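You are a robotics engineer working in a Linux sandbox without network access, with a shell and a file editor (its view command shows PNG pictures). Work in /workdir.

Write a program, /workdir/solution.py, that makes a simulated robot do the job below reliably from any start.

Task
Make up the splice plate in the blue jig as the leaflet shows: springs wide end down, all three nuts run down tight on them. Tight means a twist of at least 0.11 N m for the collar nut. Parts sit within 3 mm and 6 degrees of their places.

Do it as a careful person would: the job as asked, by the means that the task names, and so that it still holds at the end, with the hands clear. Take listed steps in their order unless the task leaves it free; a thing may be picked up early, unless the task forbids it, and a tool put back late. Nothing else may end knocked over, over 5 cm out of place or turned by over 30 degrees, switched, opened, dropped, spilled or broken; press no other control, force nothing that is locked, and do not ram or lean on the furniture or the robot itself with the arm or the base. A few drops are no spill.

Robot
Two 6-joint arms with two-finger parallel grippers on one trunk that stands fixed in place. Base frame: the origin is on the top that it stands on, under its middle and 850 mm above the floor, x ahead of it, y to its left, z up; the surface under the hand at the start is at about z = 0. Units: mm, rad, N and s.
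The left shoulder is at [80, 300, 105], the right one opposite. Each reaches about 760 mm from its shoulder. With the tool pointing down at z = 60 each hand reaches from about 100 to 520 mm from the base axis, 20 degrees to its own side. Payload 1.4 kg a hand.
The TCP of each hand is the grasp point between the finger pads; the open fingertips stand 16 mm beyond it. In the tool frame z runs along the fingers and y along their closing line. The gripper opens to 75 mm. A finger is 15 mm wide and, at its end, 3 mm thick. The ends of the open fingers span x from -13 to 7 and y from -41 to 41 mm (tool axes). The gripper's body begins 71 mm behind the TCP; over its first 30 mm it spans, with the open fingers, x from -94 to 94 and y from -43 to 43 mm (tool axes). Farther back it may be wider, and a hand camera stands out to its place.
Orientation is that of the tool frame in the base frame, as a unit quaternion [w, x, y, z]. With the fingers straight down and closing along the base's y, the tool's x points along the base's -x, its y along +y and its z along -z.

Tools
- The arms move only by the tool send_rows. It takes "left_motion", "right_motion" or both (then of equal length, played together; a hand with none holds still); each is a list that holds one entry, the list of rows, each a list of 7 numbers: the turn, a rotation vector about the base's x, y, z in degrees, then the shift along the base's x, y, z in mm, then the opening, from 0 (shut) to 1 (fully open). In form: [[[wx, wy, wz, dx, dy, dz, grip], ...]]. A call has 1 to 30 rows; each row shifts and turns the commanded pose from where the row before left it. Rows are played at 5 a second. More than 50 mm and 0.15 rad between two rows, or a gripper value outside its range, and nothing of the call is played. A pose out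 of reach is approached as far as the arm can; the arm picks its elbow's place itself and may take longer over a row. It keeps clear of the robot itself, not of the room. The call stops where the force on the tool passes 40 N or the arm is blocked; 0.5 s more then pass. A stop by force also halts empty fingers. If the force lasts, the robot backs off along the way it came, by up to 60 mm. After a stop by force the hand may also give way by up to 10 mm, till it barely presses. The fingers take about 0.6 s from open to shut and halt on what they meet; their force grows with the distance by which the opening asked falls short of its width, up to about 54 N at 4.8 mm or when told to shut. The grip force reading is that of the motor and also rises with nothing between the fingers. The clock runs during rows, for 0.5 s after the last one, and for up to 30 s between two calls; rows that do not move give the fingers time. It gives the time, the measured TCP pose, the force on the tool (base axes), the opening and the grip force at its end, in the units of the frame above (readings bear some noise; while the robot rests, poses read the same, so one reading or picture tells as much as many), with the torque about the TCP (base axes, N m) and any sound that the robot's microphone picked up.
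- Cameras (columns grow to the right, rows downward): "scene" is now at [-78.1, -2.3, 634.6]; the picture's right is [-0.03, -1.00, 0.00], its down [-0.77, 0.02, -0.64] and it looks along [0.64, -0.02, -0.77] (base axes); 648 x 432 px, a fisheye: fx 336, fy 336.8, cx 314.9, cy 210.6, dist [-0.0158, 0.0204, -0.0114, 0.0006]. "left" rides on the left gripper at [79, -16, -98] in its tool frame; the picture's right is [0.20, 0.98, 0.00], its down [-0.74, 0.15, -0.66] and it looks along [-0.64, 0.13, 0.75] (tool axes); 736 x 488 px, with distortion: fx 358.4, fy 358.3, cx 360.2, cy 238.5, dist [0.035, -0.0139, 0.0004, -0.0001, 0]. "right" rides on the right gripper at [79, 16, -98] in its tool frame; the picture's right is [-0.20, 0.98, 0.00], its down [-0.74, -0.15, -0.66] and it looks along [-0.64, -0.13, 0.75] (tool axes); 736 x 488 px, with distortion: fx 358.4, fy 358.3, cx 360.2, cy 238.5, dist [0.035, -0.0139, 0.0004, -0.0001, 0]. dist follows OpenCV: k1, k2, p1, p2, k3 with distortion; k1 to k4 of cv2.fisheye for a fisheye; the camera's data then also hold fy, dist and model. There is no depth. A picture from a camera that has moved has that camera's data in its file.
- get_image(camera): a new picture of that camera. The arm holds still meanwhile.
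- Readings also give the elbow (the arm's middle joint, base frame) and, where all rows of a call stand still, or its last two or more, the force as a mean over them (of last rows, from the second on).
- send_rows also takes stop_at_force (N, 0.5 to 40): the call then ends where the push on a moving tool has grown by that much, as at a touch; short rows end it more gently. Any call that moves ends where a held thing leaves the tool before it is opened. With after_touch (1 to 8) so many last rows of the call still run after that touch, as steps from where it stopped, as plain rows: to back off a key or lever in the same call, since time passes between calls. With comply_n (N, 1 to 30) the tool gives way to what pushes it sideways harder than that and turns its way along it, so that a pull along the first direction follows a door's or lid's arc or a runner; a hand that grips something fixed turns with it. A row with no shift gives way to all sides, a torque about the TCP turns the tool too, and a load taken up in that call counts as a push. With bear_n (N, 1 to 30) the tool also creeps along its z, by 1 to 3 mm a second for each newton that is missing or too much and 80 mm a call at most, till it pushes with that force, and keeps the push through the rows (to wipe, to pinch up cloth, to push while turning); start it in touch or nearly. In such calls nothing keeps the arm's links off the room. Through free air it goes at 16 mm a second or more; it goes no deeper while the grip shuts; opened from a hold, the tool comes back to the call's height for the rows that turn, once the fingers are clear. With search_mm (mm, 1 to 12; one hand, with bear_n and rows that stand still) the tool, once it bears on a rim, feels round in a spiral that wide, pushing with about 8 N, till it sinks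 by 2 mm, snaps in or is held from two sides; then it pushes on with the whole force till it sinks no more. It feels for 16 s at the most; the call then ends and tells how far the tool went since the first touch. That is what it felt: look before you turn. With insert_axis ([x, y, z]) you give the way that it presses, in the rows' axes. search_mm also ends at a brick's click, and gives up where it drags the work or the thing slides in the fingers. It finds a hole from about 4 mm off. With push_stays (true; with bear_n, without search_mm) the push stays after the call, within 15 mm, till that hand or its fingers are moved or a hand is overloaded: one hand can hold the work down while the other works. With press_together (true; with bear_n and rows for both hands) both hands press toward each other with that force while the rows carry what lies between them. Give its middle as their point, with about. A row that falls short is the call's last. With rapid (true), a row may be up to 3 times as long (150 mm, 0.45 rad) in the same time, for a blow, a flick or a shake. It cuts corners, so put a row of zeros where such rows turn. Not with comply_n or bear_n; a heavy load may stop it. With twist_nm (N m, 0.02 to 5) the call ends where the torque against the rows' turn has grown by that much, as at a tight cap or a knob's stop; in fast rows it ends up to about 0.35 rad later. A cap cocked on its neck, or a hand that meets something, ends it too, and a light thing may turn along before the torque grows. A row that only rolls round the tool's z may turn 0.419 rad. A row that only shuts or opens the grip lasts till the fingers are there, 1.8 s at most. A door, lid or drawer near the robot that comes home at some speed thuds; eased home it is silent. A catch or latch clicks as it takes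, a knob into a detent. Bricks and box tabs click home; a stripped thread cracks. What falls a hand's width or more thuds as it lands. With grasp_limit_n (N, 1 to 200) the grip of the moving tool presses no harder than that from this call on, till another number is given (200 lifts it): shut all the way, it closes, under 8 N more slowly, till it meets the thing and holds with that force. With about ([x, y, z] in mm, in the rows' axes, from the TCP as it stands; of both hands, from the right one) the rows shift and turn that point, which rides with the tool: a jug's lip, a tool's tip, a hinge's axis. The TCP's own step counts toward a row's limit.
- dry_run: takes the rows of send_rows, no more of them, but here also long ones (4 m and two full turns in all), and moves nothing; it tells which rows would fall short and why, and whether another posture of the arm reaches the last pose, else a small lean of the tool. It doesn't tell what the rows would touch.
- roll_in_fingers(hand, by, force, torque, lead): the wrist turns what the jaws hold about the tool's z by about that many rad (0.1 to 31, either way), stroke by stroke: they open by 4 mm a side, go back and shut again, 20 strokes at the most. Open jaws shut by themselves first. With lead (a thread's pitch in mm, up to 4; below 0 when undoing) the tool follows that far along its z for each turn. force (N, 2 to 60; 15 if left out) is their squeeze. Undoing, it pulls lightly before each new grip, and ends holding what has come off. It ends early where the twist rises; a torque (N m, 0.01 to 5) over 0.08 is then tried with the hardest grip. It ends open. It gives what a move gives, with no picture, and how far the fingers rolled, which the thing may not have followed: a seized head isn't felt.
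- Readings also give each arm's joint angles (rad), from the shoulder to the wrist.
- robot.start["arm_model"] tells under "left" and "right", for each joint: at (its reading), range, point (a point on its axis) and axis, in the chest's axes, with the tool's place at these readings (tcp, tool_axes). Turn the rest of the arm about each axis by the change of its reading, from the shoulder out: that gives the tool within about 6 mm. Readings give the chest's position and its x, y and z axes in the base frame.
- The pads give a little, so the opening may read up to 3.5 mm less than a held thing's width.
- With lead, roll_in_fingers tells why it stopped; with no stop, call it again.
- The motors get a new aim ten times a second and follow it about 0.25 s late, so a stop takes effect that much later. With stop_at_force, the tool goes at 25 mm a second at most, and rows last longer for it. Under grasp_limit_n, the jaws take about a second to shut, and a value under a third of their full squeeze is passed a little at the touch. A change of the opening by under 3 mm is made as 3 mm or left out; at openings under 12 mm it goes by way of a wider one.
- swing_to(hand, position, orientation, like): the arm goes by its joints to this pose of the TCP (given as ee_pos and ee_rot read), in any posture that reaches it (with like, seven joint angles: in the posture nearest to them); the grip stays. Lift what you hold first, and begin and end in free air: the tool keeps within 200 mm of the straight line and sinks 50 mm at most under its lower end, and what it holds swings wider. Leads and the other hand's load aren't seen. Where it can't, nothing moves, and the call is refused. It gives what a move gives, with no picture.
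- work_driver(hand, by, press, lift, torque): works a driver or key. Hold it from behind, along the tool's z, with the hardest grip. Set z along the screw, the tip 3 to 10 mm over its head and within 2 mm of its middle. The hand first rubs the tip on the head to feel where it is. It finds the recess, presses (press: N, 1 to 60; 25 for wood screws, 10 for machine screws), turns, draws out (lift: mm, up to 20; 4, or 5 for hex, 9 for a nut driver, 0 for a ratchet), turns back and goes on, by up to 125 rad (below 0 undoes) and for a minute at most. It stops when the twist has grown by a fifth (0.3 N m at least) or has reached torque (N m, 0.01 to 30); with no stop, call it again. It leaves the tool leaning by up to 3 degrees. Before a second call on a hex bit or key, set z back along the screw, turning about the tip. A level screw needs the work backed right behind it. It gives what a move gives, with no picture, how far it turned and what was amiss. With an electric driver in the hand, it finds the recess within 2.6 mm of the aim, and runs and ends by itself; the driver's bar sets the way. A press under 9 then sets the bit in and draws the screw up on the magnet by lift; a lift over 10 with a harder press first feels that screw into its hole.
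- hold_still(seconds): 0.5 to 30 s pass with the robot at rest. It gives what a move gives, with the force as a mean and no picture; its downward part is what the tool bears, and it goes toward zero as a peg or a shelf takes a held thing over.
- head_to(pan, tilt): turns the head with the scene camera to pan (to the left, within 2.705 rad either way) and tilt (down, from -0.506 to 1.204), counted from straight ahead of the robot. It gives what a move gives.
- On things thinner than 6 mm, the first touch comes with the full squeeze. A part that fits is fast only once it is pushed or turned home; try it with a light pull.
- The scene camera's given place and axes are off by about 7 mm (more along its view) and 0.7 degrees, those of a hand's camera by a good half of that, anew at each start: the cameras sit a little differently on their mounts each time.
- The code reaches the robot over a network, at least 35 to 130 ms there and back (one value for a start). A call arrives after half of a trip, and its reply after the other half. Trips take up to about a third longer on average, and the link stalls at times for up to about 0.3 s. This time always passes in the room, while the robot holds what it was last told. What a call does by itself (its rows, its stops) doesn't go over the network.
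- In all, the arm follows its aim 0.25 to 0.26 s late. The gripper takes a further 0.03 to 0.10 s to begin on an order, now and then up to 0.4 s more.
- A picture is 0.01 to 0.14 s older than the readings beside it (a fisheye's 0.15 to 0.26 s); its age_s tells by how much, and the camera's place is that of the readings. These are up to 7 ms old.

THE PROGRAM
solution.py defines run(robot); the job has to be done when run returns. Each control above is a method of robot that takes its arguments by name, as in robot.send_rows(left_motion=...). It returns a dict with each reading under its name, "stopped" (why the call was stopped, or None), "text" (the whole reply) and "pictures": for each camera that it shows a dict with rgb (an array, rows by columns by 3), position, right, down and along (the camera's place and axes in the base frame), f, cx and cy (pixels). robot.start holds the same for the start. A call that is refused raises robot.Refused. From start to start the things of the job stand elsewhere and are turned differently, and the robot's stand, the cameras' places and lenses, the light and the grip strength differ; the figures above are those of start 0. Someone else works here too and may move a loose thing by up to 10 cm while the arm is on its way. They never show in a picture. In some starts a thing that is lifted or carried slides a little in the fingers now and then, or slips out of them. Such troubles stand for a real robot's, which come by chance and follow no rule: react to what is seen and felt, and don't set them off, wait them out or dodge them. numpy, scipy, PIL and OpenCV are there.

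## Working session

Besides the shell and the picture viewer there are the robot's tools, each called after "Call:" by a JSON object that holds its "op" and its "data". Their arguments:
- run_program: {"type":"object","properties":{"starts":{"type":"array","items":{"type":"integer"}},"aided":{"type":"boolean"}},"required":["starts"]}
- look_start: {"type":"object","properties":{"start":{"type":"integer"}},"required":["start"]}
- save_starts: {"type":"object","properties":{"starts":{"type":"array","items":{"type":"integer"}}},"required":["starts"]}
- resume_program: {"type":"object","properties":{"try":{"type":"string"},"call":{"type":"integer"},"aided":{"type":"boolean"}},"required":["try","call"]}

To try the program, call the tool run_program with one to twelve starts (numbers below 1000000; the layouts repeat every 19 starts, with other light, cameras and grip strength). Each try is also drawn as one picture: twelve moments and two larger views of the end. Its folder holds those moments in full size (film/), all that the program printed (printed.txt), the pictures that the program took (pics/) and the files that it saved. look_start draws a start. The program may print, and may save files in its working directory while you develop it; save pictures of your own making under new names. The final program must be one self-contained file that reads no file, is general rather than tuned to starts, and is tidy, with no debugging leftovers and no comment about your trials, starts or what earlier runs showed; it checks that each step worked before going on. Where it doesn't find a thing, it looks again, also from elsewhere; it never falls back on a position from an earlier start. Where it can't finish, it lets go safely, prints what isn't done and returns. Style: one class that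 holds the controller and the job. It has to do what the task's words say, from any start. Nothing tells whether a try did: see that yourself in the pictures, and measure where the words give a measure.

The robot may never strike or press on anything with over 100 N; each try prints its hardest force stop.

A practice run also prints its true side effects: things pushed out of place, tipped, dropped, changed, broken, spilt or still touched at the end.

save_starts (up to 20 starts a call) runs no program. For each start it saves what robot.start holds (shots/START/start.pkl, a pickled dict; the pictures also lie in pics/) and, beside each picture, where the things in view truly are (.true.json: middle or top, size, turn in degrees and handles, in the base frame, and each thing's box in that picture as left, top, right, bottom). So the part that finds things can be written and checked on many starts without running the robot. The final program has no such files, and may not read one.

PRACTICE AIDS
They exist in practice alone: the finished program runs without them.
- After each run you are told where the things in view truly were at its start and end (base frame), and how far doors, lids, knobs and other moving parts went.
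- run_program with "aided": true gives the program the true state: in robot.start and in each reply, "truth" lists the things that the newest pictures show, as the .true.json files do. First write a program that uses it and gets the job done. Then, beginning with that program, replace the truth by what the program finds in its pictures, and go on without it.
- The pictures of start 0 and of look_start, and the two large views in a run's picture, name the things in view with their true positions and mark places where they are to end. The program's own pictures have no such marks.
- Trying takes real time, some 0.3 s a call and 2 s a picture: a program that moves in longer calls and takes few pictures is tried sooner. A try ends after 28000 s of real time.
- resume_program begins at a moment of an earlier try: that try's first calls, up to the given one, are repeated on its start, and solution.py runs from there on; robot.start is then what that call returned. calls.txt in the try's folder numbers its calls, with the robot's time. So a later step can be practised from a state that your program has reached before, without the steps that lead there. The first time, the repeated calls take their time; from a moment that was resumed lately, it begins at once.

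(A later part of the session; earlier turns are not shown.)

```bash
cd /workdir && ls -la src dev && wc -l src/*.py
```

```text
dev:
total 692
drwxr-xr-x 2 agent agent   4096 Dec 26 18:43 .
drwxr-xr-x 9 agent agent   4096 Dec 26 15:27 ..
-rw-r--r-- 1 agent agent   1864 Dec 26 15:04 base0.py
-rw-r--r-- 1 agent agent   1539 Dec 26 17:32 bias.py
-rw-r--r-- 1 agent agent   3076 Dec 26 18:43 bias2.py
-rwxr-xr-x 1 agent agent    305 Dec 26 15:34 build.sh
-rw-r--r-- 1 agent agent 489376 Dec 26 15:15 cal0.pkl
-rw-r--r-- 1 agent agent   4591 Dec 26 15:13 calib0.py
-rw-r--r-- 1 agent agent   1677 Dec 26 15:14 calib1.py
-rw-r--r-- 1 agent agent   2626 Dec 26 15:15 calib2.py
-rw-r--r-- 1 agent agent   2497 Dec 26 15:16 calib3.py
-rw-r--r-- 1 agent agent   1403 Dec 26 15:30 calib4.py
-rw-r--r-- 1 agent agent    241 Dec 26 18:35 ck.py
-rw-r--r-- 1 agent agent   2045 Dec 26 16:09 det.py
-rw-r--r-- 1 agent agent   2080 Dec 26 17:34 det2.py
-rw-r--r-- 1 agent agent   2740 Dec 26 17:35 det3.py
-rw-r--r-- 1 agent agent   1541 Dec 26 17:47 det4.py
-rw-r--r-- 1 agent agent   7976 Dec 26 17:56 devjob.py
-rw-r--r-- 1 agent agent   3175 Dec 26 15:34 e1.py
-rw-r--r-- 1 agent agent   1569 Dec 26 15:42 e2.py
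-rw-r--r-- 1 agent agent   3673 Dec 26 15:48 e3.py
-rw-r--r-- 1 agent agent   1746 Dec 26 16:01 e4.py
-rw-r--r-- 1 agent agent   1881 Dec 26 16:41 e5.py
-rw-r--r-- 1 agent agent   2199 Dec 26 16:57 e6.py
-rw-r--r-- 1 agent agent     62 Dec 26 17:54 e7.py
-rw-r--r-- 1 agent agent   1348 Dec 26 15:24 fing.py
-rw-r--r-- 1 agent agent   2520 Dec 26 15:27 fing2.py
-rw-r--r-- 1 agent agent   3338 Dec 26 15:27 fing3.py
-rw-r--r-- 1 agent agent   2611 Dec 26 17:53 lib.py
-rw-r--r-- 1 agent agent   1065 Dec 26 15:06 mont.py
-rw-r--r-- 1 agent agent    302 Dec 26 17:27 nutlog.sh
-rw-r--r-- 1 agent agent   1766 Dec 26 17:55 plantest.py
-rw-r--r-- 1 agent agent    929 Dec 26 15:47 plot.py
-rw-r--r-- 1 agent agent    605 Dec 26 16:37 raw.py
-rw-r--r-- 1 agent agent   1033 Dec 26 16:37 show.py
-rw-r--r-- 1 agent agent    928 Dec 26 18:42 spr2.py
-rw-r--r-- 1 agent agent   2429 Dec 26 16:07 spring.py
-rw-r--r-- 1 agent agent   1029 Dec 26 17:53 surv.py
-rw-r--r-- 1 agent agent    659 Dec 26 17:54 t.py
-rw-r--r-- 1 agent agent    869 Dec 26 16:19 table.py
-rw-r--r-- 1 agent agent   1054 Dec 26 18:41 tr.py
-rw-r--r-- 1 agent agent  34901 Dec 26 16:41 truth19.pkl
-rw-r--r-- 1 agent agent   2429 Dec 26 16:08 tune.py
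-rw-r--r-- 1 agent agent   1462 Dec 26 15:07 vis0.py

src:
total 112
drwxr-xr-x 2 agent agent  4096 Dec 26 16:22 .
drwxr-xr-x 9 agent agent  4096 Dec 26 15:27 ..
-rw-r--r-- 1 agent agent  2513 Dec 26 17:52 10_geometry.py
-rw-r--r-- 1 agent agent  8881 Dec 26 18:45 20_shapes.py
-rw-r--r-- 1 agent agent  7158 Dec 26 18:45 25_parts.py
-rw-r--r-- 1 agent agent 11506 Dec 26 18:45 30_vision.py
-rw-r--r-- 1 agent agent  6059 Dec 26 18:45 35_recognise.py
-rw-r--r-- 1 agent agent  3344 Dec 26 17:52 40_arm.py
-rw-r--r-- 1 agent agent  7216 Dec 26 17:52 50_job.py
-rw-r--r-- 1 agent agent  5075 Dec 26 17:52 55_motion.py
-rw-r--r-- 1 agent agent 12015 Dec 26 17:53 60_plan.py
-rw-r--r-- 1 agent agent  8209 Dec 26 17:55 65_moves.py
-rw-r--r-- 1 agent agent 15046 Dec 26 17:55 70_handle.py
   81 src/10_geometry.py
  188 src/20_shapes.py
  148 src/25_parts.py
  244 src/30_vision.py
  112 src/35_recognise.py
   68 src/40_arm.py
  132 src/50_job.py
   91 src/55_motion.py
  214 src/60_plan.py
  135 src/65_moves.py
  291 src/70_handle.py
 1704 total
```

```bash
cd /workdir && cat src/00*.py src/1*.py src/20*.py
```

```text
"""Make up the splice plate in the blue jig: bolts, plate, washers, springs, nuts.

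Everything is planned in the jig's frame: the origin lies on the bench under the middle pocket,
x points to the leaflet, y along the jig and z up. Lengths are in mm, angles in degrees unless
they are joint angles, and poses are 4 x 4 matrices. The arms' readings are several mm and degrees
off, so a joint-space correction is learned from the hand cameras' views of the jig and the board,
and every part is measured by fitting its outline to a close picture before it is gripped or set in.
"""
from functools import lru_cache
from itertools import groupby, product
from types import SimpleNamespace

import cv2
import numpy as np
from scipy.spatial.transform import Rotation

EX, EY, EZ = np.eye(3)


# ------------------------------------------------------------------------------------- geometry

def turn(axis, degrees):
    """The rotation matrix for a turn about a unit axis."""
    return Rotation.from_rotvec(np.multiply(axis, degrees), degrees=True).as_matrix()


def pose_of(position=(0, 0, 0), rotation=np.eye(3)):
    pose = np.eye(4)
    pose[:3, :3], pose[:3, 3] = rotation, position
    return pose


def inverse(pose):
    return pose_of(-pose[:3, 3] @ pose[:3, :3], pose[:3, :3].T)


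def apply(pose, points):
    return np.asarray(points, float) @ pose[:3, :3].T + pose[:3, 3]


def shifted(pose, shift):
    return pose_of(pose[:3, 3] + shift, pose[:3, :3])


def backed(pose, distance):
    """A tool pose drawn back along its fingers."""
    return shifted(pose, -distance * pose[:3, 2])


def nudged(pose, step):
    """The pose after a step: a shift and a rotation vector about the pose's own origin."""
    return pose_of(pose[:3, 3] + step[:3], turn(step[3:], 1) @ pose[:3, :3])


def step_between(start, end):
    rotation = Rotation.from_matrix(end[:3, :3] @ start[:3, :3].T)
    return np.r_[end[:3, 3] - start[:3, 3], rotation.as_rotvec(degrees=True)]


def unit(vectors):
    return vectors / np.maximum(np.linalg.norm(vectors, axis=-1, keepdims=True), 1e-9)


def lean_of(pose):
    """How far the pose's z axis is from straight up."""
    return np.degrees(np.arccos(np.clip(pose[2, 2], -1, 1)))


def bearing(vector):
    return np.degrees(np.arctan2(vector[1], vector[0]))


def wrapped(degrees, period=360):
    return (degrees + period / 2) % period - period / 2


def gap(first, second):
    """The level distance between two poses."""
    return np.linalg.norm(first[:2, 3] - second[:2, 3])


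# --------------------------------------------------------------------------------------- shapes
# An edge list has a row for each point on an edge: its place and the edge's direction there.
# A solid is a function that tells how far points lie outside a body (below zero inside it).

def polyline(corners, spacing, closed=False):
    corners = np.array(corners, float)
    rows = []
    for start, end in zip(corners, np.roll(corners, -1, 0) if closed else corners[1:]):
        count = max(1, round(np.linalg.norm(end - start) / spacing))
        along = (np.arange(count)[:, None] + 0.5) / count
        rows.append(np.c_[start + along * (end - start), np.tile(unit(end - start), (count, 1))])
    return np.vstack(rows)


def rectangle(x, y, half_x, half_y, z, spacing):
    """A level rectangle, anticlockwise seen from above."""
    return polyline([(x + i * half_x, y + j * half_y, z) for i, j in ((-1, -1), (1, -1), (1, 1), (-1, 1))],
                    spacing, closed=True)


def circle(radius, z, count):
    angle = np.arange(count) * 2 * np.pi / count
    cos, sin, zero = np.cos(angle), np.sin(angle), np.zeros(count)
    return np.c_[radius * cos, radius * sin, zero + z, -sin, cos, zero]


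def flanks(radius, bottom, top, eye, spacing=2.0):
    """The two lines that bound an upright cylinder as seen from the eye."""
    angles = np.arctan2(eye[1], eye[0]) + np.array([-1, 1]) * np.arccos(min(1, radius / (np.hypot(*eye[:2]) + 1e-6)))
    return np.vstack([polyline([(radius * np.cos(angle), radius * np.sin(angle), z) for z in (bottom, top)], spacing)
                      for angle in angles])


def placed(pose, edges):
    return np.c_[apply(pose, edges[:, :3]), edges[:, 3:] @ pose[:3, :3].T]


def box(points, half_x, half_y, bottom, top, x=0.0, y=0.0):
    return np.maximum(np.maximum(np.abs(points[..., 0] - x) - half_x, np.abs(points[..., 1] - y) - half_y),
                      np.maximum(bottom - points[..., 2], points[..., 2] - top))


def tube(points, outer, inner, bottom, top):
    radius = np.hypot(points[..., 0], points[..., 1])
    return np.maximum(np.maximum(radius - outer, inner - radius),
                      np.maximum(bottom - points[..., 2], points[..., 2] - top))


def unhidden(edges, eye, solid, depth):
    """The edges whose line of sight to the eye does not pass through a solid within depth."""
    path = edges[:, None, :3] + np.geomspace(0.8, depth, 22)[:, None] * unit(eye - edges[:, :3])[:, None]
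    return edges[solid(path).min(1) > -0.25]


# The fixtures.

BOARD_TOP, JIG_TOP, FRAME_TOP, POCKET_FLOOR, PITCH = 12.0, 27.8, 36.0, 26.0, 100.0
BOLT_TOP, PLATE_SEAT = POCKET_FLOOR + 52, 37.0
BOARD_X, BOARD_Y = (-100.0, 290.0), 425.0
POCKETS = (PITCH, 0.0, -PITCH)
STRIP_TOP, BLOCK_TOP, BATTEN_TOP = 18.0, 21.0, 24.0
GROUND_HEIGHTS = (0.0, BOARD_TOP, STRIP_TOP, BLOCK_TOP, POCKET_FLOOR + 1, BATTEN_TOP + 6, FRAME_TOP, PLATE_SEAT + 6)
# The wooden blocks, battens and strips that are fixed to the board: x, y, half sizes and top.
RESTS = ([(0, y, 24, 10, BLOCK_TOP) for y in (-255, -320, -385)] + [(0, y, 34, 6, BATTEN_TOP) for y in (233, 353)]
         + [(x, 320, 3, 90, STRIP_TOP) for x in (90.5, 109.5)])
# The fixtures' rounded edges show this far below their tops.
BEVEL = 1.2
LEAFLET_FOOT, LEAFLET_BACK, LEAFLET_SIDE, LEAFLET_TOP, LEAFLET_SLOPE = 96.0, 290.0, 210.0, 277.0, 0.506


def leaflet_solid(points):
    x, y, z = np.moveaxis(points, -1, 0)
    front = (LEAFLET_FOOT + LEAFLET_SLOPE * (z - BOARD_TOP) - x) / np.hypot(1, LEAFLET_SLOPE)
    return np.maximum(np.maximum(np.abs(y) - LEAFLET_SIDE, z - LEAFLET_TOP), np.maximum(x - LEAFLET_BACK, front))


def jig_solid(points):
    frames = [np.maximum(box(points, 20, 30, 0, FRAME_TOP, y=y), -box(points, 7, 18, POCKET_FLOOR, 99, y=y))
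              for y in POCKETS]
    return np.min([box(points, 35.4, 135, 0, POCKET_FLOOR + 1), *frames], 0)


def board_solid(points):
    return np.minimum(points[..., 2], box(points, np.ptp(BOARD_X) / 2, BOARD_Y, -99, BOARD_TOP, np.mean(BOARD_X)))


def about_board(points):
    """The space over and round the board in which loose parts are looked for."""
    return box(points, np.ptp(BOARD_X) / 2 + 50, BOARD_Y + 90, -999, 999, np.mean(BOARD_X) - 28)


def clutter_solid(points):
    """The rest of the bench, where tools and spare parts lie; beside the leaflet it begins farther out."""
    free = np.minimum(about_board(points), box(points, 108, 615, -999, 999, 203))
    return np.maximum(-free, points[..., 2] - 105)


def rests_solid(points):
    return np.min([box(points, half_x, half_y, 0, top, x, y) for x, y, half_x, half_y, top in RESTS], 0)


def board_edges():
    edges = rectangle(np.mean(BOARD_X), 0, np.ptp(BOARD_X) / 2, BOARD_Y, BOARD_TOP - BEVEL, 7)
    return edges[(edges[:, 0] < BOARD_X[1] - 1) | (np.abs(edges[:, 1]) > LEAFLET_SIDE + 40)]


def blue_edges(eye):
    """The borders of the jig's blue as seen from the eye, with the blue to their left."""
    rim = rectangle(0, 0, 35.7, 135, JIG_TOP, 5)
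    rim[(np.cross(rim[:, 3:], EZ) * (eye - rim[:, :3])).sum(1) > 0, 2] = BOARD_TOP
    frames = np.vstack([rectangle(0, y, 20.2, 30, FRAME_TOP, 4) for y in POCKETS])
    frames[:, 3:] *= -1
    return placed(pose_of(-EZ * BEVEL), np.vstack([rim, frames]))


def jig_edges():
    edges = [rectangle(0, 0, 35.4, 135, JIG_TOP, 5), rectangle(0, 0, 36, 135, BOARD_TOP, 6)]
    edges += [rectangle(0, y, *size) for y in POCKETS
              for size in ((20.2, 30, FRAME_TOP, 3), (7.95, 18.9, FRAME_TOP, 3), (20, 30, JIG_TOP, 6))]
    return placed(pose_of(-EZ * BEVEL), np.vstack(edges))


def fixture_edges():
    """All that the board and the jig show by themselves."""
    edges = [board_edges(), jig_edges()] + [rectangle(*rest[:4], z, 4) for rest in RESTS for z in (BOARD_TOP, rest[4])]
    edges += [rectangle(0, y, 6.4, 17.4, z, 3) for y in POCKETS for z in (POCKET_FLOOR, FRAME_TOP - 4)]
    edges += [placed(pose_of((x, y + aside, 0)), circle(3, FRAME_TOP, 8))
              for x, y, aside in product((-14.5, 14.5), POCKETS, (-24, 24))]
    return np.vstack(edges)


# The hand, in the tool frame.

FINGER_Z = np.array([-60.0, -48.0, -30.0, -11.0, 0.0, 15.0, 16.0])
FINGER_OUTER = np.array([24.0, 23.5, 16.1, 8.1, 5.95, 3.3, 3.1])
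FINGER_INNER = 3.9 * (16 - FINGER_Z) / 68 - 0.4
FINGER_FAR = np.array([-70.0, -62.0, -46.5, -29.9, -20.3, -4.1, -3.0])
FINGER_NEAR, FINGER_TIP, FULL_OPENING = 7.0, 17.5, 75.0


def finger_edges(opening):
    """The edges of both fingers that their own camera sees."""
    edges, tip = [], FINGER_Z[-1]
    for side in (-1, 1):
        inner, outer = side * (opening / 2 + FINGER_INNER), side * (opening / 2 + FINGER_OUTER)
        near = np.full(len(FINGER_Z), FINGER_NEAR)
        edges += [polyline(np.c_[near, outer, FINGER_Z][1:6], 2.5),
                  polyline(np.c_[near, inner, FINGER_Z][[1, 5]], 3),
                  polyline(np.c_[FINGER_FAR, inner, FINGER_Z][[3, 4, 6]], 2.5),
                  polyline([(FINGER_FAR[-1], inner[-1], tip), (FINGER_NEAR - 2, inner[-1], tip)], 1.5),
                  polyline([(FINGER_NEAR, inner[-1], tip), (FINGER_NEAR, outer[-1], tip)], 1.5)]
    return np.vstack(edges)


def finger_corners(opening, side):
    """One finger's four long edges, each as a row of points."""
    return np.array([np.c_[x, side * (opening / 2 + y), FINGER_Z]
                     for x in (np.full(len(FINGER_Z), FINGER_NEAR), FINGER_FAR) for y in (FINGER_INNER, FINGER_OUTER)])


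def finger_solid(points, opening):
    x, y, z = np.moveaxis(points, -1, 0)
    far, inner, outer = (np.interp(z, FINGER_Z, line) for line in (FINGER_FAR, FINGER_INNER, FINGER_OUTER))
    side = np.abs(y) - opening / 2
    return np.max([z - FINGER_Z[-1], x - FINGER_NEAR, far - x, inner - side, side - outer], 0)


def hand_solid(points, opening):
    return np.min([finger_solid(points, opening), box(points, 52, 43, -200, -64, -42),
                   box(points, 26, 38, -125, -73, 70), box(points, 52, opening / 2 + 26, -80, -58, -42)], 0)


@lru_cache(None)
def hand_points(opening):
    """Points on the fingers, the gripper's body and its camera, to keep them off things."""
    def block(*ranges):
        return np.stack(np.meshgrid(*[np.linspace(*limits) for limits in ranges]), -1).reshape(-1, 3)

    fingers = []
    for z in (FINGER_TIP, 9, 0, -11, -22, -34, -46, -60):
        far, inner, outer = (np.interp(z, FINGER_Z, line) for line in (FINGER_FAR, FINGER_INNER, FINGER_OUTER))
        across = block((far, FINGER_NEAR, 2 + int((FINGER_NEAR - far) / 13)), (inner, outer, 2), (z, z, 1))
        fingers += [(across + [0, opening / 2, 0]) * [1, side, 1] for side in (-1, 1)]
    return np.vstack(fingers + [block((-94, 10, 7), (-43, 43, 6), (-100, -62, 2)),
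                                block((45, 96, 4), (-38, 38, 5), (-125, -73, 2)),
                                block((-78, -8, 2), (-35, 35, 2), (-200, -135, 3))])

cat: 'src/00*.py': No such file or directory
```

```bash
cd /workdir && cat src/25*.py src/30*.py src/35*.py
```

```text
# The parts. Each has its origin in the middle of its underside and its z axis upward when it is set in.

def bolt_solid(points):
    return np.minimum(box(points, 16, 5.8, 0, 9.5), tube(points, np.minimum(5.8, 56 - points[..., 2]), -9, 0, 52))


def bolt_edges(eye):
    arc = np.radians(np.linspace(180, 90, 5))
    half = np.vstack([np.c_[6 * np.cos(arc) - 11, 6 * np.sin(arc)], (17, 6)])
    edges = [polyline(np.c_[np.vstack([half, -half]), np.full(12, z)], 2, closed=True) for z in (0, 9.5)]
    edges += [polyline([(*corner, 0), (*corner, 9.5)], 2) for corner in (half[-1], -half[-1])]
    return np.vstack(edges + [flanks(5.9, 13, 50, eye), circle(5.9, 49.9, 16), circle(4.6, 52, 16)])


def plate_solid(points):
    holes = np.min([box(points, 9.2, 6.55, -9, 15, x) for x in POCKETS], 0)
    return np.maximum(box(points, 125, 24, 0, 6), -holes)


def plate_edges(_eye):
    return np.vstack([rectangle(0, 0, 125.2, 24.35, z, 4) for z in (0, 6)]
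                     + [rectangle(x, 0, 9.2, 6.55, z, 2) for x in POCKETS for z in (0, 6)])


def washer_solid(points):
    return tube(points, 17.9, 8.2, 0, 2.6)


def washer_edges(_eye):
    return np.vstack([circle(17.9, 0, 44), circle(17.9, 3, 44), circle(8.2, 0, 28), circle(8.2, 2.4, 28)])


def spring_solid(points):
    return tube(points, 16 - 0.18 * points[..., 2], 13.6 - 0.18 * points[..., 2], 0, 22)


def spring_edges(eye):
    """Those borders of the coil's wire that stand out against the background."""
    turns = np.linspace(0, 4.78, 330)
    radius, z = np.interp(turns, [0, 4.78], [14.85, 10.45]), np.interp(turns, [0.72, 4.06], [1.1, 21.2])
    wire = np.c_[radius * np.cos(2 * np.pi * turns), radius * np.sin(2 * np.pi * turns), z]
    rays, along = unit(wire - eye), unit(wire[2::2] - wire[:-2:2])
    aside = unit(np.cross(along, rays[1:-1:2]))
    points, along, aside = np.tile(wire[1:-1:2], (2, 1)), np.tile(along, (2, 1)), np.vstack([aside, -aside])
    nearest = np.minimum((unit(points + 1.8 * aside - eye) @ rays.T).max(1), 1)
    free = np.sqrt(2 - 2 * nearest) * np.linalg.norm(points - eye, axis=1) > 1.6
    return np.c_[points + aside, along][free]


def nut_solid(points):
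    z = points[..., 2]
    flats = np.abs(points[..., :2] @ [[0, 0.866, 0.866], [1, 0.5, -0.5]]).max(-1) - 9
    bore = np.interp(z, [0, 1, 11.7, 13], [6.2, 5, 5, 6.2])
    return np.minimum(tube(points, np.interp(z, [1, 4.2], [13, 9]), bore, 0, 4.2),
                      np.maximum(flats, tube(points, 22 - np.maximum(z, 11.6), bore, 0, 13)))


def nut_edges(_eye):
    rim = circle(1, 0, 12)[:, :2] * np.tile([10.4, 9.0], 6)[:, None]
    edges = [polyline(np.c_[rim, np.tile(z, 6)], 2, closed=True) for z in ((3.6, 4.2), (11.6, 12.75))]
    edges += [polyline([(*corner, 3.6), (*corner, 11.6)], 2.5) for corner in rim[::2]]
    return np.vstack(edges + [circle(13, 0, 36), circle(13, 1.1, 36), circle(5.05, 11.7, 20), circle(5.05, 1.3, 20)])


def attitudes(*families):
    """The ways a part may lie, from (tilt, step between the tilt's directions, turns about its own axis)."""
    return [[turn(EZ, direction) @ turn(EX, tilt) @ turn(EZ, own) for direction in range(0, 360, step) for own in turns]
            for tilt, step, turns in families]


def hold(width, step, level, bite, depth, cost=0.0, leans=range(-45, 46, 5)):
    """A way to grip a part across this width, every step degrees round it and at these leans to its axis.

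    The level of the part lies a bite behind the fingertips, which go at most depth below that level.
    """
    return SimpleNamespace(width=width, step=step, level=level, bite=bite, depth=depth, cost=cost, leans=leans)


# Each kind of part:
# - looks the same after a turn of repeat degrees, and is squeezed with that many N;
# - lies in one of its attitudes (the first is upright), or propped on something;
# - enters its place at the height mouth, is brought down toward sink and rests at seat;
# - is set in with the width of its first hold, and with the tool leaning by most_lean at most;
# - comes to stand when let go at one of the tilts rights_from, and lies on its side at the tilt side.

BOLT = SimpleNamespace(
    name='bolt', count=3, solid=bolt_solid, edges=bolt_edges, height=52, repeat=180, squeeze=50,
    attitudes=attitudes((0, 360, range(0, 180, 12)), (90, 12, [0]), (104, 15, [90])),
    propped=attitudes((72, 20, [0]), (108, 20, [0]), (22, 30, [90])),
    mouth=FRAME_TOP, sink=POCKET_FLOOR - 3, seat=POCKET_FLOOR, most_lean=0, rights_from=[0], side=90,
    holds=[hold(11.5, 15, 27, 8, 10), hold(11.5, 15, 41, 6, 20, 4, [*range(-110, -5, 5), *range(10, 140, 5)])])
PLATE = SimpleNamespace(
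    name='plate', count=1, solid=plate_solid, edges=plate_edges, height=6, repeat=180, squeeze=200,
    mouth=BOLT_TOP, sink=PLATE_SEAT - 2, seat=PLATE_SEAT, most_lean=30,
    holds=[hold(48, 180, 3, 6, 8), hold(48, 180, 3, 2.7, 2.7, 6)])
WASHER = SimpleNamespace(
    name='washer', count=3, solid=washer_solid, edges=washer_edges, height=3, repeat=15, squeeze=20,
    attitudes=attitudes((0, 360, [0])), propped=attitudes((22, 40, [0])),
    mouth=BOLT_TOP, sink=PLATE_SEAT + 5, seat=PLATE_SEAT + 6, most_lean=25, rights_from=[0], side=None,
    holds=[hold(36, 15, 1.5, 4, 6), hold(36, 15, 1.5, 1.2, 1.2, 6)])
SPRING = SimpleNamespace(
    name='spring', count=3, solid=spring_solid, edges=spring_edges, height=22, repeat=15, squeeze=15,
    attitudes=attitudes((0, 45, [0]), (102, 20, [0, 180]), (180, 60, [0])), propped=attitudes((30, 30, [0, 120, 240])),
    mouth=BOLT_TOP, sink=PLATE_SEAT + 10, seat=PLATE_SEAT + 9, most_lean=25,
    rights_from=[0, 15, -15, 30, -30], side=102, holds=[hold(30, 15, 8, 5, 5.5, 0, range(-175, 181, 5))])
NUT = SimpleNamespace(
    name='nut', count=3, solid=nut_solid, edges=nut_edges, height=13, repeat=60, squeeze=25,
    attitudes=attitudes((0, 360, [0, 15, 30, 45]), (180, 360, [0, 20, 40]), (110, 15, [0])),
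    propped=attitudes((37, 30, [0, 30]), (145, 40, [0])),
    mouth=BOLT_TOP, sink=BOLT_TOP - 6, seat=BOLT_TOP - 0.5, most_lean=0, rights_from=[0, 20, -20, 40, -40], side=110,
    holds=[hold(19, 60, 8.5, 3.5, 3.8), hold(20, 15, 8.5, 3.5, 3.8, 7),
           hold(26, 30, 0.5, 3.5, 7, 0, [*range(-175, -55, 5), *range(60, 181, 5)])])
STEPS = (BOLT, PLATE, WASHER, SPRING, NUT)
NOTHING = SimpleNamespace(kind=None, match=0.0)
FAINT, FAIR, SURE = 0.33, 0.45, 0.55
THREAD_LEAD, NUT_DOWN, TIGHT = 1.75, SPRING.seat + SPRING.height, 0.18


@lru_cache(None)
def outermost(edges_of):
    """The points on a part's edges as seen from two sides."""
    return np.vstack([edges_of(EX * 999)[:, :3], edges_of(EY * 999)[:, :3]])


@lru_cache(None)
def skin(edges_of):
    """A sparse set of points on a part."""
    points = outermost(edges_of)
    return points[np.unique(np.round(points / 5), axis=0, return_index=True)[1]]


def points_on(thing):
    return apply(thing.pose, skin(thing.kind.edges))


def without(things, one):
    return [thing for thing in things if thing is not one]


def middle(kind, pose):
    return apply(pose, EZ * kind.height / 2)


def lowest(kind, pose):
    """The height of a part's lowest point."""
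    return apply(pose, outermost(kind.edges))[:, 2].min()


# --------------------------------------------------------------------------------------- vision

EDGE_WEIGHT, SIZE_DOUBT = 0.5, 0.013


def make_view(picture, pose):
    """A picture with its camera's pose and the maps that outlines are matched against."""
    rgb = np.asarray(picture['rgb'], np.float32)
    log = np.log(cv2.GaussianBlur(rgb, (0, 0), 0.7) + 25)
    gx, gy = cv2.Sobel(log, -1, 1, 0, scale=1 / 8), cv2.Sobel(log, -1, 0, 1, scale=1 / 8)
    energy = (gx * gx + gy * gy).sum(2)
    floor = max(0.02, 3 * np.sqrt(np.median(energy)))
    grain = np.dstack([(gx * gx - gy * gy).sum(2), 2 * (gx * gy).sum(2)]) / (energy + floor ** 2)[..., None]
    return SimpleNamespace(
        pose=pose, log=log, floor=floor, grain=grain, soft_grain=cv2.GaussianBlur(grain, (0, 0), 1.0),
        focal=np.array([picture['f'], picture.get('fy', picture['f'])]),
        centre=np.array([picture['cx'], picture['cy']]),
        dist=np.array(picture.get('dist', np.zeros(5)), float),
        fisheye=picture.get('model') == 'fisheye', clear=np.ones(log.shape[:2], np.uint8))


def camera_pose(picture):
    axes = np.array([picture['right'], picture['down'], picture['along']], float).T
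    return pose_of(picture['position'], Rotation.from_matrix(axes).as_matrix())


def project(view, points):
    """The pixels of points; those far outside the field of view land outside the picture."""
    local = apply(inverse(view.pose), points)
    x, y = (local[..., i] / np.maximum(local[..., 2], 1.0) for i in (0, 1))
    r2 = x * x + y * y
    if view.fisheye:
        radius = np.sqrt(r2) + 1e-9
        angle = np.arctan(radius)
        gain = angle * np.polyval(np.r_[view.dist[3::-1], 1], angle ** 2) / radius
        return np.stack([x * gain, y * gain], -1) * view.focal + view.centre
    k1, k2, p1, p2, k3 = view.dist
    x, y, r2 = np.clip(x, -5, 5), np.clip(y, -5, 5), np.minimum(r2, 2.5)
    gain = 1 + r2 * (k1 + r2 * (k2 + r2 * k3))
    return np.stack([x * gain + 2 * p1 * x * y + p2 * (r2 + 2 * x * x),
                     y * gain + p1 * (r2 + 2 * y * y) + 2 * p2 * x * y], -1) * view.focal + view.centre


def back_project(view, pixel, height):
    """The point at this height that a hand camera sees at a pixel."""
    matrix = np.array([[view.focal[0], 0, view.centre[0]], [0, view.focal[1], view.centre[1]], EZ])
    ideal = cv2.undistortPoints(np.array([[pixel]], float), matrix, view.dist).ravel()
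    ray = view.pose[:3, :3] @ np.r_[ideal, 1]
    return view.pose[:3, 3] + ray * (height - view.pose[2, 3]) / min(ray[2], -1e-3)


def sample(image, pixels):
    """The image's values at a two-dimensional array of pixels; zero outside the image."""
    return cv2.remap(image, pixels.astype(np.float32), None, cv2.INTER_LINEAR)


def in_sight(view, pixels):
    column, row = np.round(pixels).astype(int).T
    height, width = view.clear.shape
    inside = (column > 3) & (column < width - 4) & (row > 3) & (row < height - 4)
    inside[inside] = view.clear[row[inside], column[inside]] > 0
    return inside


def blueness(view):
    return np.clip((view.log[..., 2] - np.maximum(view.log[..., 0], view.log[..., 1]) - 0.08) / 0.25, 0, 1)


def greenness(view):
    red, green, blue = np.moveaxis(view.log, -1, 0)
    return np.clip(np.minimum(green - red - 0.05, green - blue + 0.03) / 0.12, 0, 1)


def steeliness(view):
    warmth = np.clip((view.log[..., 0] - view.log[..., 2] - 0.25) / 0.2, 0, 1)
    return (1 - np.max([greenness(view), blueness(view), warmth], 0)) * view.clear


def trace(view, edges):
    """The edge points in sight, with their pixels and the edges' normals in the picture."""
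    pixels = project(view, edges[:, :3])
    seen = in_sight(view, pixels)
    edges, pixels = edges[seen], pixels[seen]
    along = unit(project(view, edges[:, :3] + 0.5 * edges[:, 3:]) - pixels)
    return edges, pixels, np.c_[-along[:, 1], along[:, 0]]


def grain_match(grain, pixels, normals):
    """For each row of pixels, how well the picture's edges run across the normals (-1 to 1)."""
    values = sample(grain, pixels)
    return values[..., 0] * (normals[:, 0] ** 2 - normals[:, 1] ** 2) + values[..., 1] * 2 * normals.prod(1)


def support(view, edges):
    """How well the edges in sight match the picture: in the mean, and in their worst direction."""
    shown, pixels, normals = trace(view, edges)
    if len(shown) < 8:
        return 0.0, 0.0
    match = grain_match(view.grain, pixels[None], normals)[0]
    weights = (circle(1, 0, 16)[:8, :2] @ normals.T) ** 4
    return np.array([match.mean(), (weights @ match / (weights.sum(1) + 1)).min()]) * min(1, 0.3 + len(shown) / len(edges))


def find_edges(view, edges, reach, shade=None):
    """Seeks the picture's edge across each edge point, within reach pixels.

    With a shade map the edge must be a step of that map, down toward the right of its direction.
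    Returns the points, the distances to the edges found and their gradients by the points' places.
    """
    edges, pixels, normals = trace(view, edges)
    if len(edges) == 0:
        return np.zeros((0, 3)), np.zeros(0), np.zeros((0, 3))
    points = edges[:, :3]
    gradient = np.stack([((project(view, points + 0.2 * axis) - pixels) * normals).sum(1) / 0.2
                         for axis in np.eye(3)], -1)
    offsets = np.arange(-reach - 1.0, reach + 1.1, 0.5 if reach < 6 else 1.0)
    across = pixels[:, None] + offsets[:, None] * normals[:, None]
    image = view.log if shade is None else shade[..., None]
    ahead, aside = 0.8 * normals[:, None], normals[:, None, ::-1] * [1.1, -1.1]
    rise = sum(sample(image, across + k * aside + ahead) - sample(image, across + k * aside - ahead)
               for k in (-1, 0, 1)) / 4.8
    if shade is None:
        strength, least = np.linalg.norm(rise, axis=2), view.floor
    else:
        strength, least = -np.sign((np.cross(edges[:, 3:], EZ) * gradient).sum(1))[:, None] * rise, 0.08
    before, peak, after = strength[:, :-2], strength[:, 1:-1], strength[:, 2:]
    merit = (np.minimum(peak, 3 * least) * ((peak > before) & (peak >= after) & (peak > least))
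             * np.exp(-0.5 * (offsets[1:-1] / (0.7 * reach)) ** 2))
    rows = np.flatnonzero(merit.max(1) > 0)
    best = merit[rows].argmax(1)
    a, b, c = before[rows, best], peak[rows, best], after[rows, best]
    distance = offsets[best + 1] + 0.5 * (offsets[1] - offsets[0]) * (a - c) / (a - 2 * b + c)
    return points[rows], distance, gradient[rows]


def solve_step(found, origin, stiffness, offset, scale):
    """The robust step about origin that brings points onto their edges, and its information.

    The prior has this stiffness (inverse covariance) and lies at minus offset.
    """
    points, distance, gradient = (np.concatenate(column) for column in zip(*found))
    jacobian = np.c_[gradient, np.radians(np.cross(points - origin, gradient))]
    step = np.zeros(6)
    for _ in range(5):
        weight = EDGE_WEIGHT / max(scale, 1) ** 2 / (1 + ((distance - jacobian @ step) / scale) ** 2) ** 2
        information = jacobian.T * weight @ jacobian
        step = np.linalg.solve(information + stiffness, jacobian.T * weight @ distance - stiffness @ offset)
    return step, information


def fit_pose(views, edges_of, pose, prior, stiffness, reaches=(4, 3, 2, 2)):
    """Refines a pose so that edges_of(view, pose) lies on the pictures' edges."""
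    for reach in reaches:
        found = [find_edges(view, edges_of(view, pose), reach) for view in views]
        step, _ = solve_step(found, pose[:3, 3], stiffness, step_between(prior, pose), reach / 2.5)
        pose = nudged(pose, step)
    return pose


def spread(*sigmas, axes=np.eye(3)):
    """The stiffness of a prior with these standard deviations of shift and turn along the axes."""
    frame = np.kron(np.eye(2), axes)
    return frame @ np.diag(1 / np.square(sigmas)) @ frame.T


def best_shifts(view, edges, shifts, grain, count=1):
    """The shifts of a set of edges that match the picture best, each with its match."""
    shown, pixels, normals = trace(view, edges)
    if len(shown) < max(8, 0.3 * len(edges)):
        return []
    middle = shown[:, :3].mean(0)
    flow = np.stack([project(view, shown[:, :3] + axis) - pixels for axis in np.eye(3)])
    far = project(view, middle + shifts) - project(view, middle)
    near = shifts @ (project(view, middle + np.eye(3)) - project(view, middle))
    moved = pixels + np.tensordot(shifts, flow, 1) + (far - near)[:, None]
    match = grain_match(grain, moved, normals).mean(1)
    best = []
    for _ in range(count):
        index = match.argmax()
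        best.append((match[index], shifts[index]))
        match[np.linalg.norm(shifts - shifts[index], axis=1) < 3] = -1
    return best


def shift_grid(radius, step, axes=(EX, EY)):
    line = np.arange(-radius, radius + 1e-6, step) if radius else np.zeros(1)
    grid = np.stack(np.meshgrid(*[line] * len(axes)), -1).reshape(-1, len(axes))
    return grid[np.linalg.norm(grid, axis=1) <= radius + step / 2] @ np.array(axes)


def part_edges(view, kind, pose, screen=None):
    """The edges of a part at this pose that the view's camera can see."""
    eye = apply(inverse(pose), view.pose[:3, 3])
    edges = kind.edges(eye)
    if kind is not SPRING:
        edges = unhidden(edges, eye, kind.solid, 45)
    edges = placed(pose, edges)
    return edges if screen is None else unhidden(edges, view.pose[:3, 3], screen, 70)


def mean_over(image, region):
    return cv2.filter2D(image, -1, region / region.sum())


def plan_search(view, shades, corners, height, yaws, match_of):
    """The best match and the pose of a flat pattern in maps of a picture, laid out as seen from above."""
    cell = 3.0
    xs, ys = (np.arange(low, high, cell) for low, high in zip(*corners))
    pixels = project(view, np.stack(np.meshgrid(xs, ys, [height], indexing='ij'), -1)[:, :, 0])
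    maps, line = [sample(shade, pixels) for shade in shades], np.arange(-55, 56) * cell
    patch = np.stack(np.meshgrid(line, line, [0], indexing='ij'), -1)[:, :, 0]
    best = (0.0, np.eye(4))
    for yaw in yaws:
        match = match_of(patch @ turn(EZ, yaw), *maps)
        row, column = np.unravel_index(match.argmax(), match.shape)
        if match[row, column] > best[0]:
            best = (match[row, column], pose_of((xs[row], ys[column], 0), turn(EZ, yaw)))
    return best


def jig_in(view):
    """How well a picture from afar shows the jig (1 at best), and its frame within the robot's."""
    def match_of(points, blue, green):
        outside = box(points, 36, 135, -99, 99)
        frames = np.min([box(points, 20, 30, -99, 99, y=y) for y in POCKETS], 0) < 0
        ring = (outside > 3) & (outside < 18)
        return ((mean_over(blue, (outside < 0) & ~frames) - mean_over(blue, ring) - mean_over(blue, frames) / 2)
                * np.sqrt(np.clip(mean_over(green, ring), 0, 1)))

    return plan_search(view, (blueness(view), greenness(view)), ((0, -900), (800, 900)), JIG_TOP - 4,
                       range(-45, 46, 3), match_of)


def plate_in(view, height):
    """How well a picture shows a long steel slab at this height, and its pose."""
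    def match_of(points, steel):
        outside = box(points, 125, 24, -99, 99)
        return mean_over(steel, outside < 0) - mean_over(steel, (outside > 3) & (outside < 15))

    match, pose = plan_search(view, [steeliness(view)], ((-200, -560), (290, 560)), height + PLATE.height,
                              range(0, 180, 3), match_of)
    return match, shifted(pose, EZ * height)


def busy_spots(view):
    """Points about the board where the picture has strong edges in all directions, the busiest first."""
    strong = np.clip((np.linalg.norm(view.grain, axis=2) - 0.45) / 0.3, 0, 1) * view.clear
    grain = view.grain * strong[..., None]
    busy = (cv2.GaussianBlur(np.linalg.norm(grain, axis=2), (0, 0), 11)
            - np.linalg.norm(cv2.GaussianBlur(grain, (0, 0), 11), axis=2))
    peaks = np.argwhere((busy > 0.2) & (busy == cv2.dilate(busy, np.ones((31, 31)))))
    spots = [back_project(view, peak[::-1], 20.0) for peak in sorted(peaks, key=lambda peak: -busy[tuple(peak)])]
    eye = view.pose[:3, 3]
    return [spot for spot in spots if np.linalg.norm(spot - eye) < 350 and about_board(spot) < 0
            and spot[0] < BOARD_X[1] and leaflet_solid(np.linspace(spot, eye, 20)).min() > 0]


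def hull_mask(view, things):
    """The part of a picture that these things take up."""
    mask = np.zeros_like(view.clear)
    for thing in things:
        cv2.fillConvexPoly(mask, cv2.convexHull(project(view, points_on(thing)).round().astype(np.int32)), 1)
    return mask


def hushed(view, edges, things):
    """A view in which these known edges and things count for nothing."""
    edges, _, normals = trace(view, edges)
    ends = [project(view, edges[:, :3] + along * edges[:, 3:]).round().astype(int).tolist() for along in (-2, 2)]
    explained = cv2.dilate(hull_mask(view, things), np.ones((7, 7), np.uint8)).astype(np.float32)
    sectors = np.round(np.arctan2(normals[:, 1], normals[:, 0]) * 8 / np.pi) % 8
    for sector in np.unique(sectors):
        band = np.zeros_like(view.clear)
        for index in np.flatnonzero(sectors == sector):
            cv2.line(band, ends[0][index], ends[1][index], 1, 6)
        alike = unit(view.grain) @ [np.cos(sector * np.pi / 4), np.sin(sector * np.pi / 4)]
        explained = np.maximum(explained, band * np.clip((alike - 0.4) / 0.4, 0, 1))
    grain = (view.grain * (1 - explained[..., None])).astype(np.float32)
    return SimpleNamespace(**{**vars(view), 'grain': grain, 'soft_grain': cv2.GaussianBlur(grain, (0, 0), 1.0)})


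def resting(view, kind, rotation, spot, height):
    """The pose of a part that lies at this height, with its middle where the camera sees the spot."""
    pose = pose_of((0, 0, 0), rotation)
    pose[2, 3] = height - lowest(kind, pose)
    centre, ray = middle(kind, pose), spot - view.pose[:3, 3]
    return shifted(pose, spot + ray * (centre[2] - spot[2]) / ray[2] - centre)


def refined(view, kind, pose, sigmas, screen=None, axes=np.eye(3)):
    """A part fitted to the picture from a near pose, with how well it matches (1 at best)."""
    centre = pose_of(EZ * kind.height / 2)

    def edges_of(_view, centred):
        return part_edges(view, kind, centred @ inverse(centre), screen)

    prior, stiffness = pose @ centre, spread(*sigmas, axes=axes)
    pose = fit_pose([view], edges_of, prior, prior, stiffness)
    match = np.mean(support(view, edges_of(view, pose)))
    # A picture tells the distance only by the size, which blur falsifies: lean on the prior for it.
    ray = pose[:3, 3] - view.pose[:3, 3]
    pull = stiffness[:3, :3] @ ray
    pose = shifted(pose, ray * (pull @ (prior - pose)[:3, 3]) / (pull @ ray + 1 / SIZE_DOUBT ** 2))
    return SimpleNamespace(kind=kind, pose=pose @ inverse(centre), match=match, failures=0)


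def matches(view, kind, poses, shifts, screen=None):
    """Each pose at the one of these shifts that suits the picture best, the best first."""
    found = [(match, shifted(pose, shift)) for pose in poses
             for match, shift in best_shifts(view, part_edges(view, kind, pose, screen), shifts, view.soft_grain)]
    return [pose for _, pose in sorted(found, key=lambda item: -item[0])]


def best_of(things):
    return max(things, key=lambda thing: thing.match, default=NOTHING)


def best_fit(view, kind, poses, shifts, sigmas, screen=None, axes=np.eye(3)):
    """The best fit of a part near one of these poses, shifted by one of these shifts."""
    return best_of(refined(view, kind, pose, sigmas, screen, axes)
                   for pose in matches(view, kind, poses, shifts, screen)[:3])


def is_bare_board(view, thing):
    """Whether the picture shows mostly the green board where a thing should be."""
    return cv2.mean(greenness(view), hull_mask(view, [thing]))[0] > 0.62


def recognise(view, spot, kinds, ground, reach=20):
    """The part of one of these kinds that lies at a spot in the picture, in whatever way."""
    def stands(kind, pose, height):
        foot = np.r_[middle(kind, pose)[:2], height - 1]
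        return (ground(foot + shift_grid(6, 6)) < 0).any() and ground(apply(pose, skin(kind.edges))).min() > -6.5 \
            and (ground(foot + shift_grid(9, 9) + EZ * 3) > 0).any()

    around = spot * [1, 1, 0] + shift_grid(36, 9)
    uneven = any(np.ptp(np.sign(ground(around + EZ * (height + 2)))) for height in GROUND_HEIGHTS)
    families = ([(kind, kind.attitudes[0], 1.0) for kind in kinds]
                + [(kind, family, 0.95) for kind in kinds for family in kind.attitudes[1:]]
                + [(kind, family, 0.9) for kind in kinds for family in kind.propped if uneven])
    best = NOTHING
    for index, (kind, rotations, weight) in enumerate(families):
        if best.match > 0.75 and index >= len(kinds):
            break
        poses = [resting(view, kind, rotation, spot, BOARD_TOP) for rotation in rotations]
        shifts = shift_grid(reach + kind.height / 2.5, 1.5)
        for rough, height in product(matches(view, kind, poses, shifts)[:2], GROUND_HEIGHTS):
            pose = resting(view, kind, rough[:3, :3], middle(kind, rough), height)
            if stands(kind, pose, height):
                tilt = 0.5 if lean_of(pose) % 180 == 0 else 8 if weight == 0.9 else 3
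                thing = refined(view, kind, pose, (3, 3, tilt / 4 + 0.7, tilt, tilt, 15))
                thing.match *= weight
                best = best_of([best, thing])
    return NOTHING if best is NOTHING or is_bare_board(view, best) else best
```

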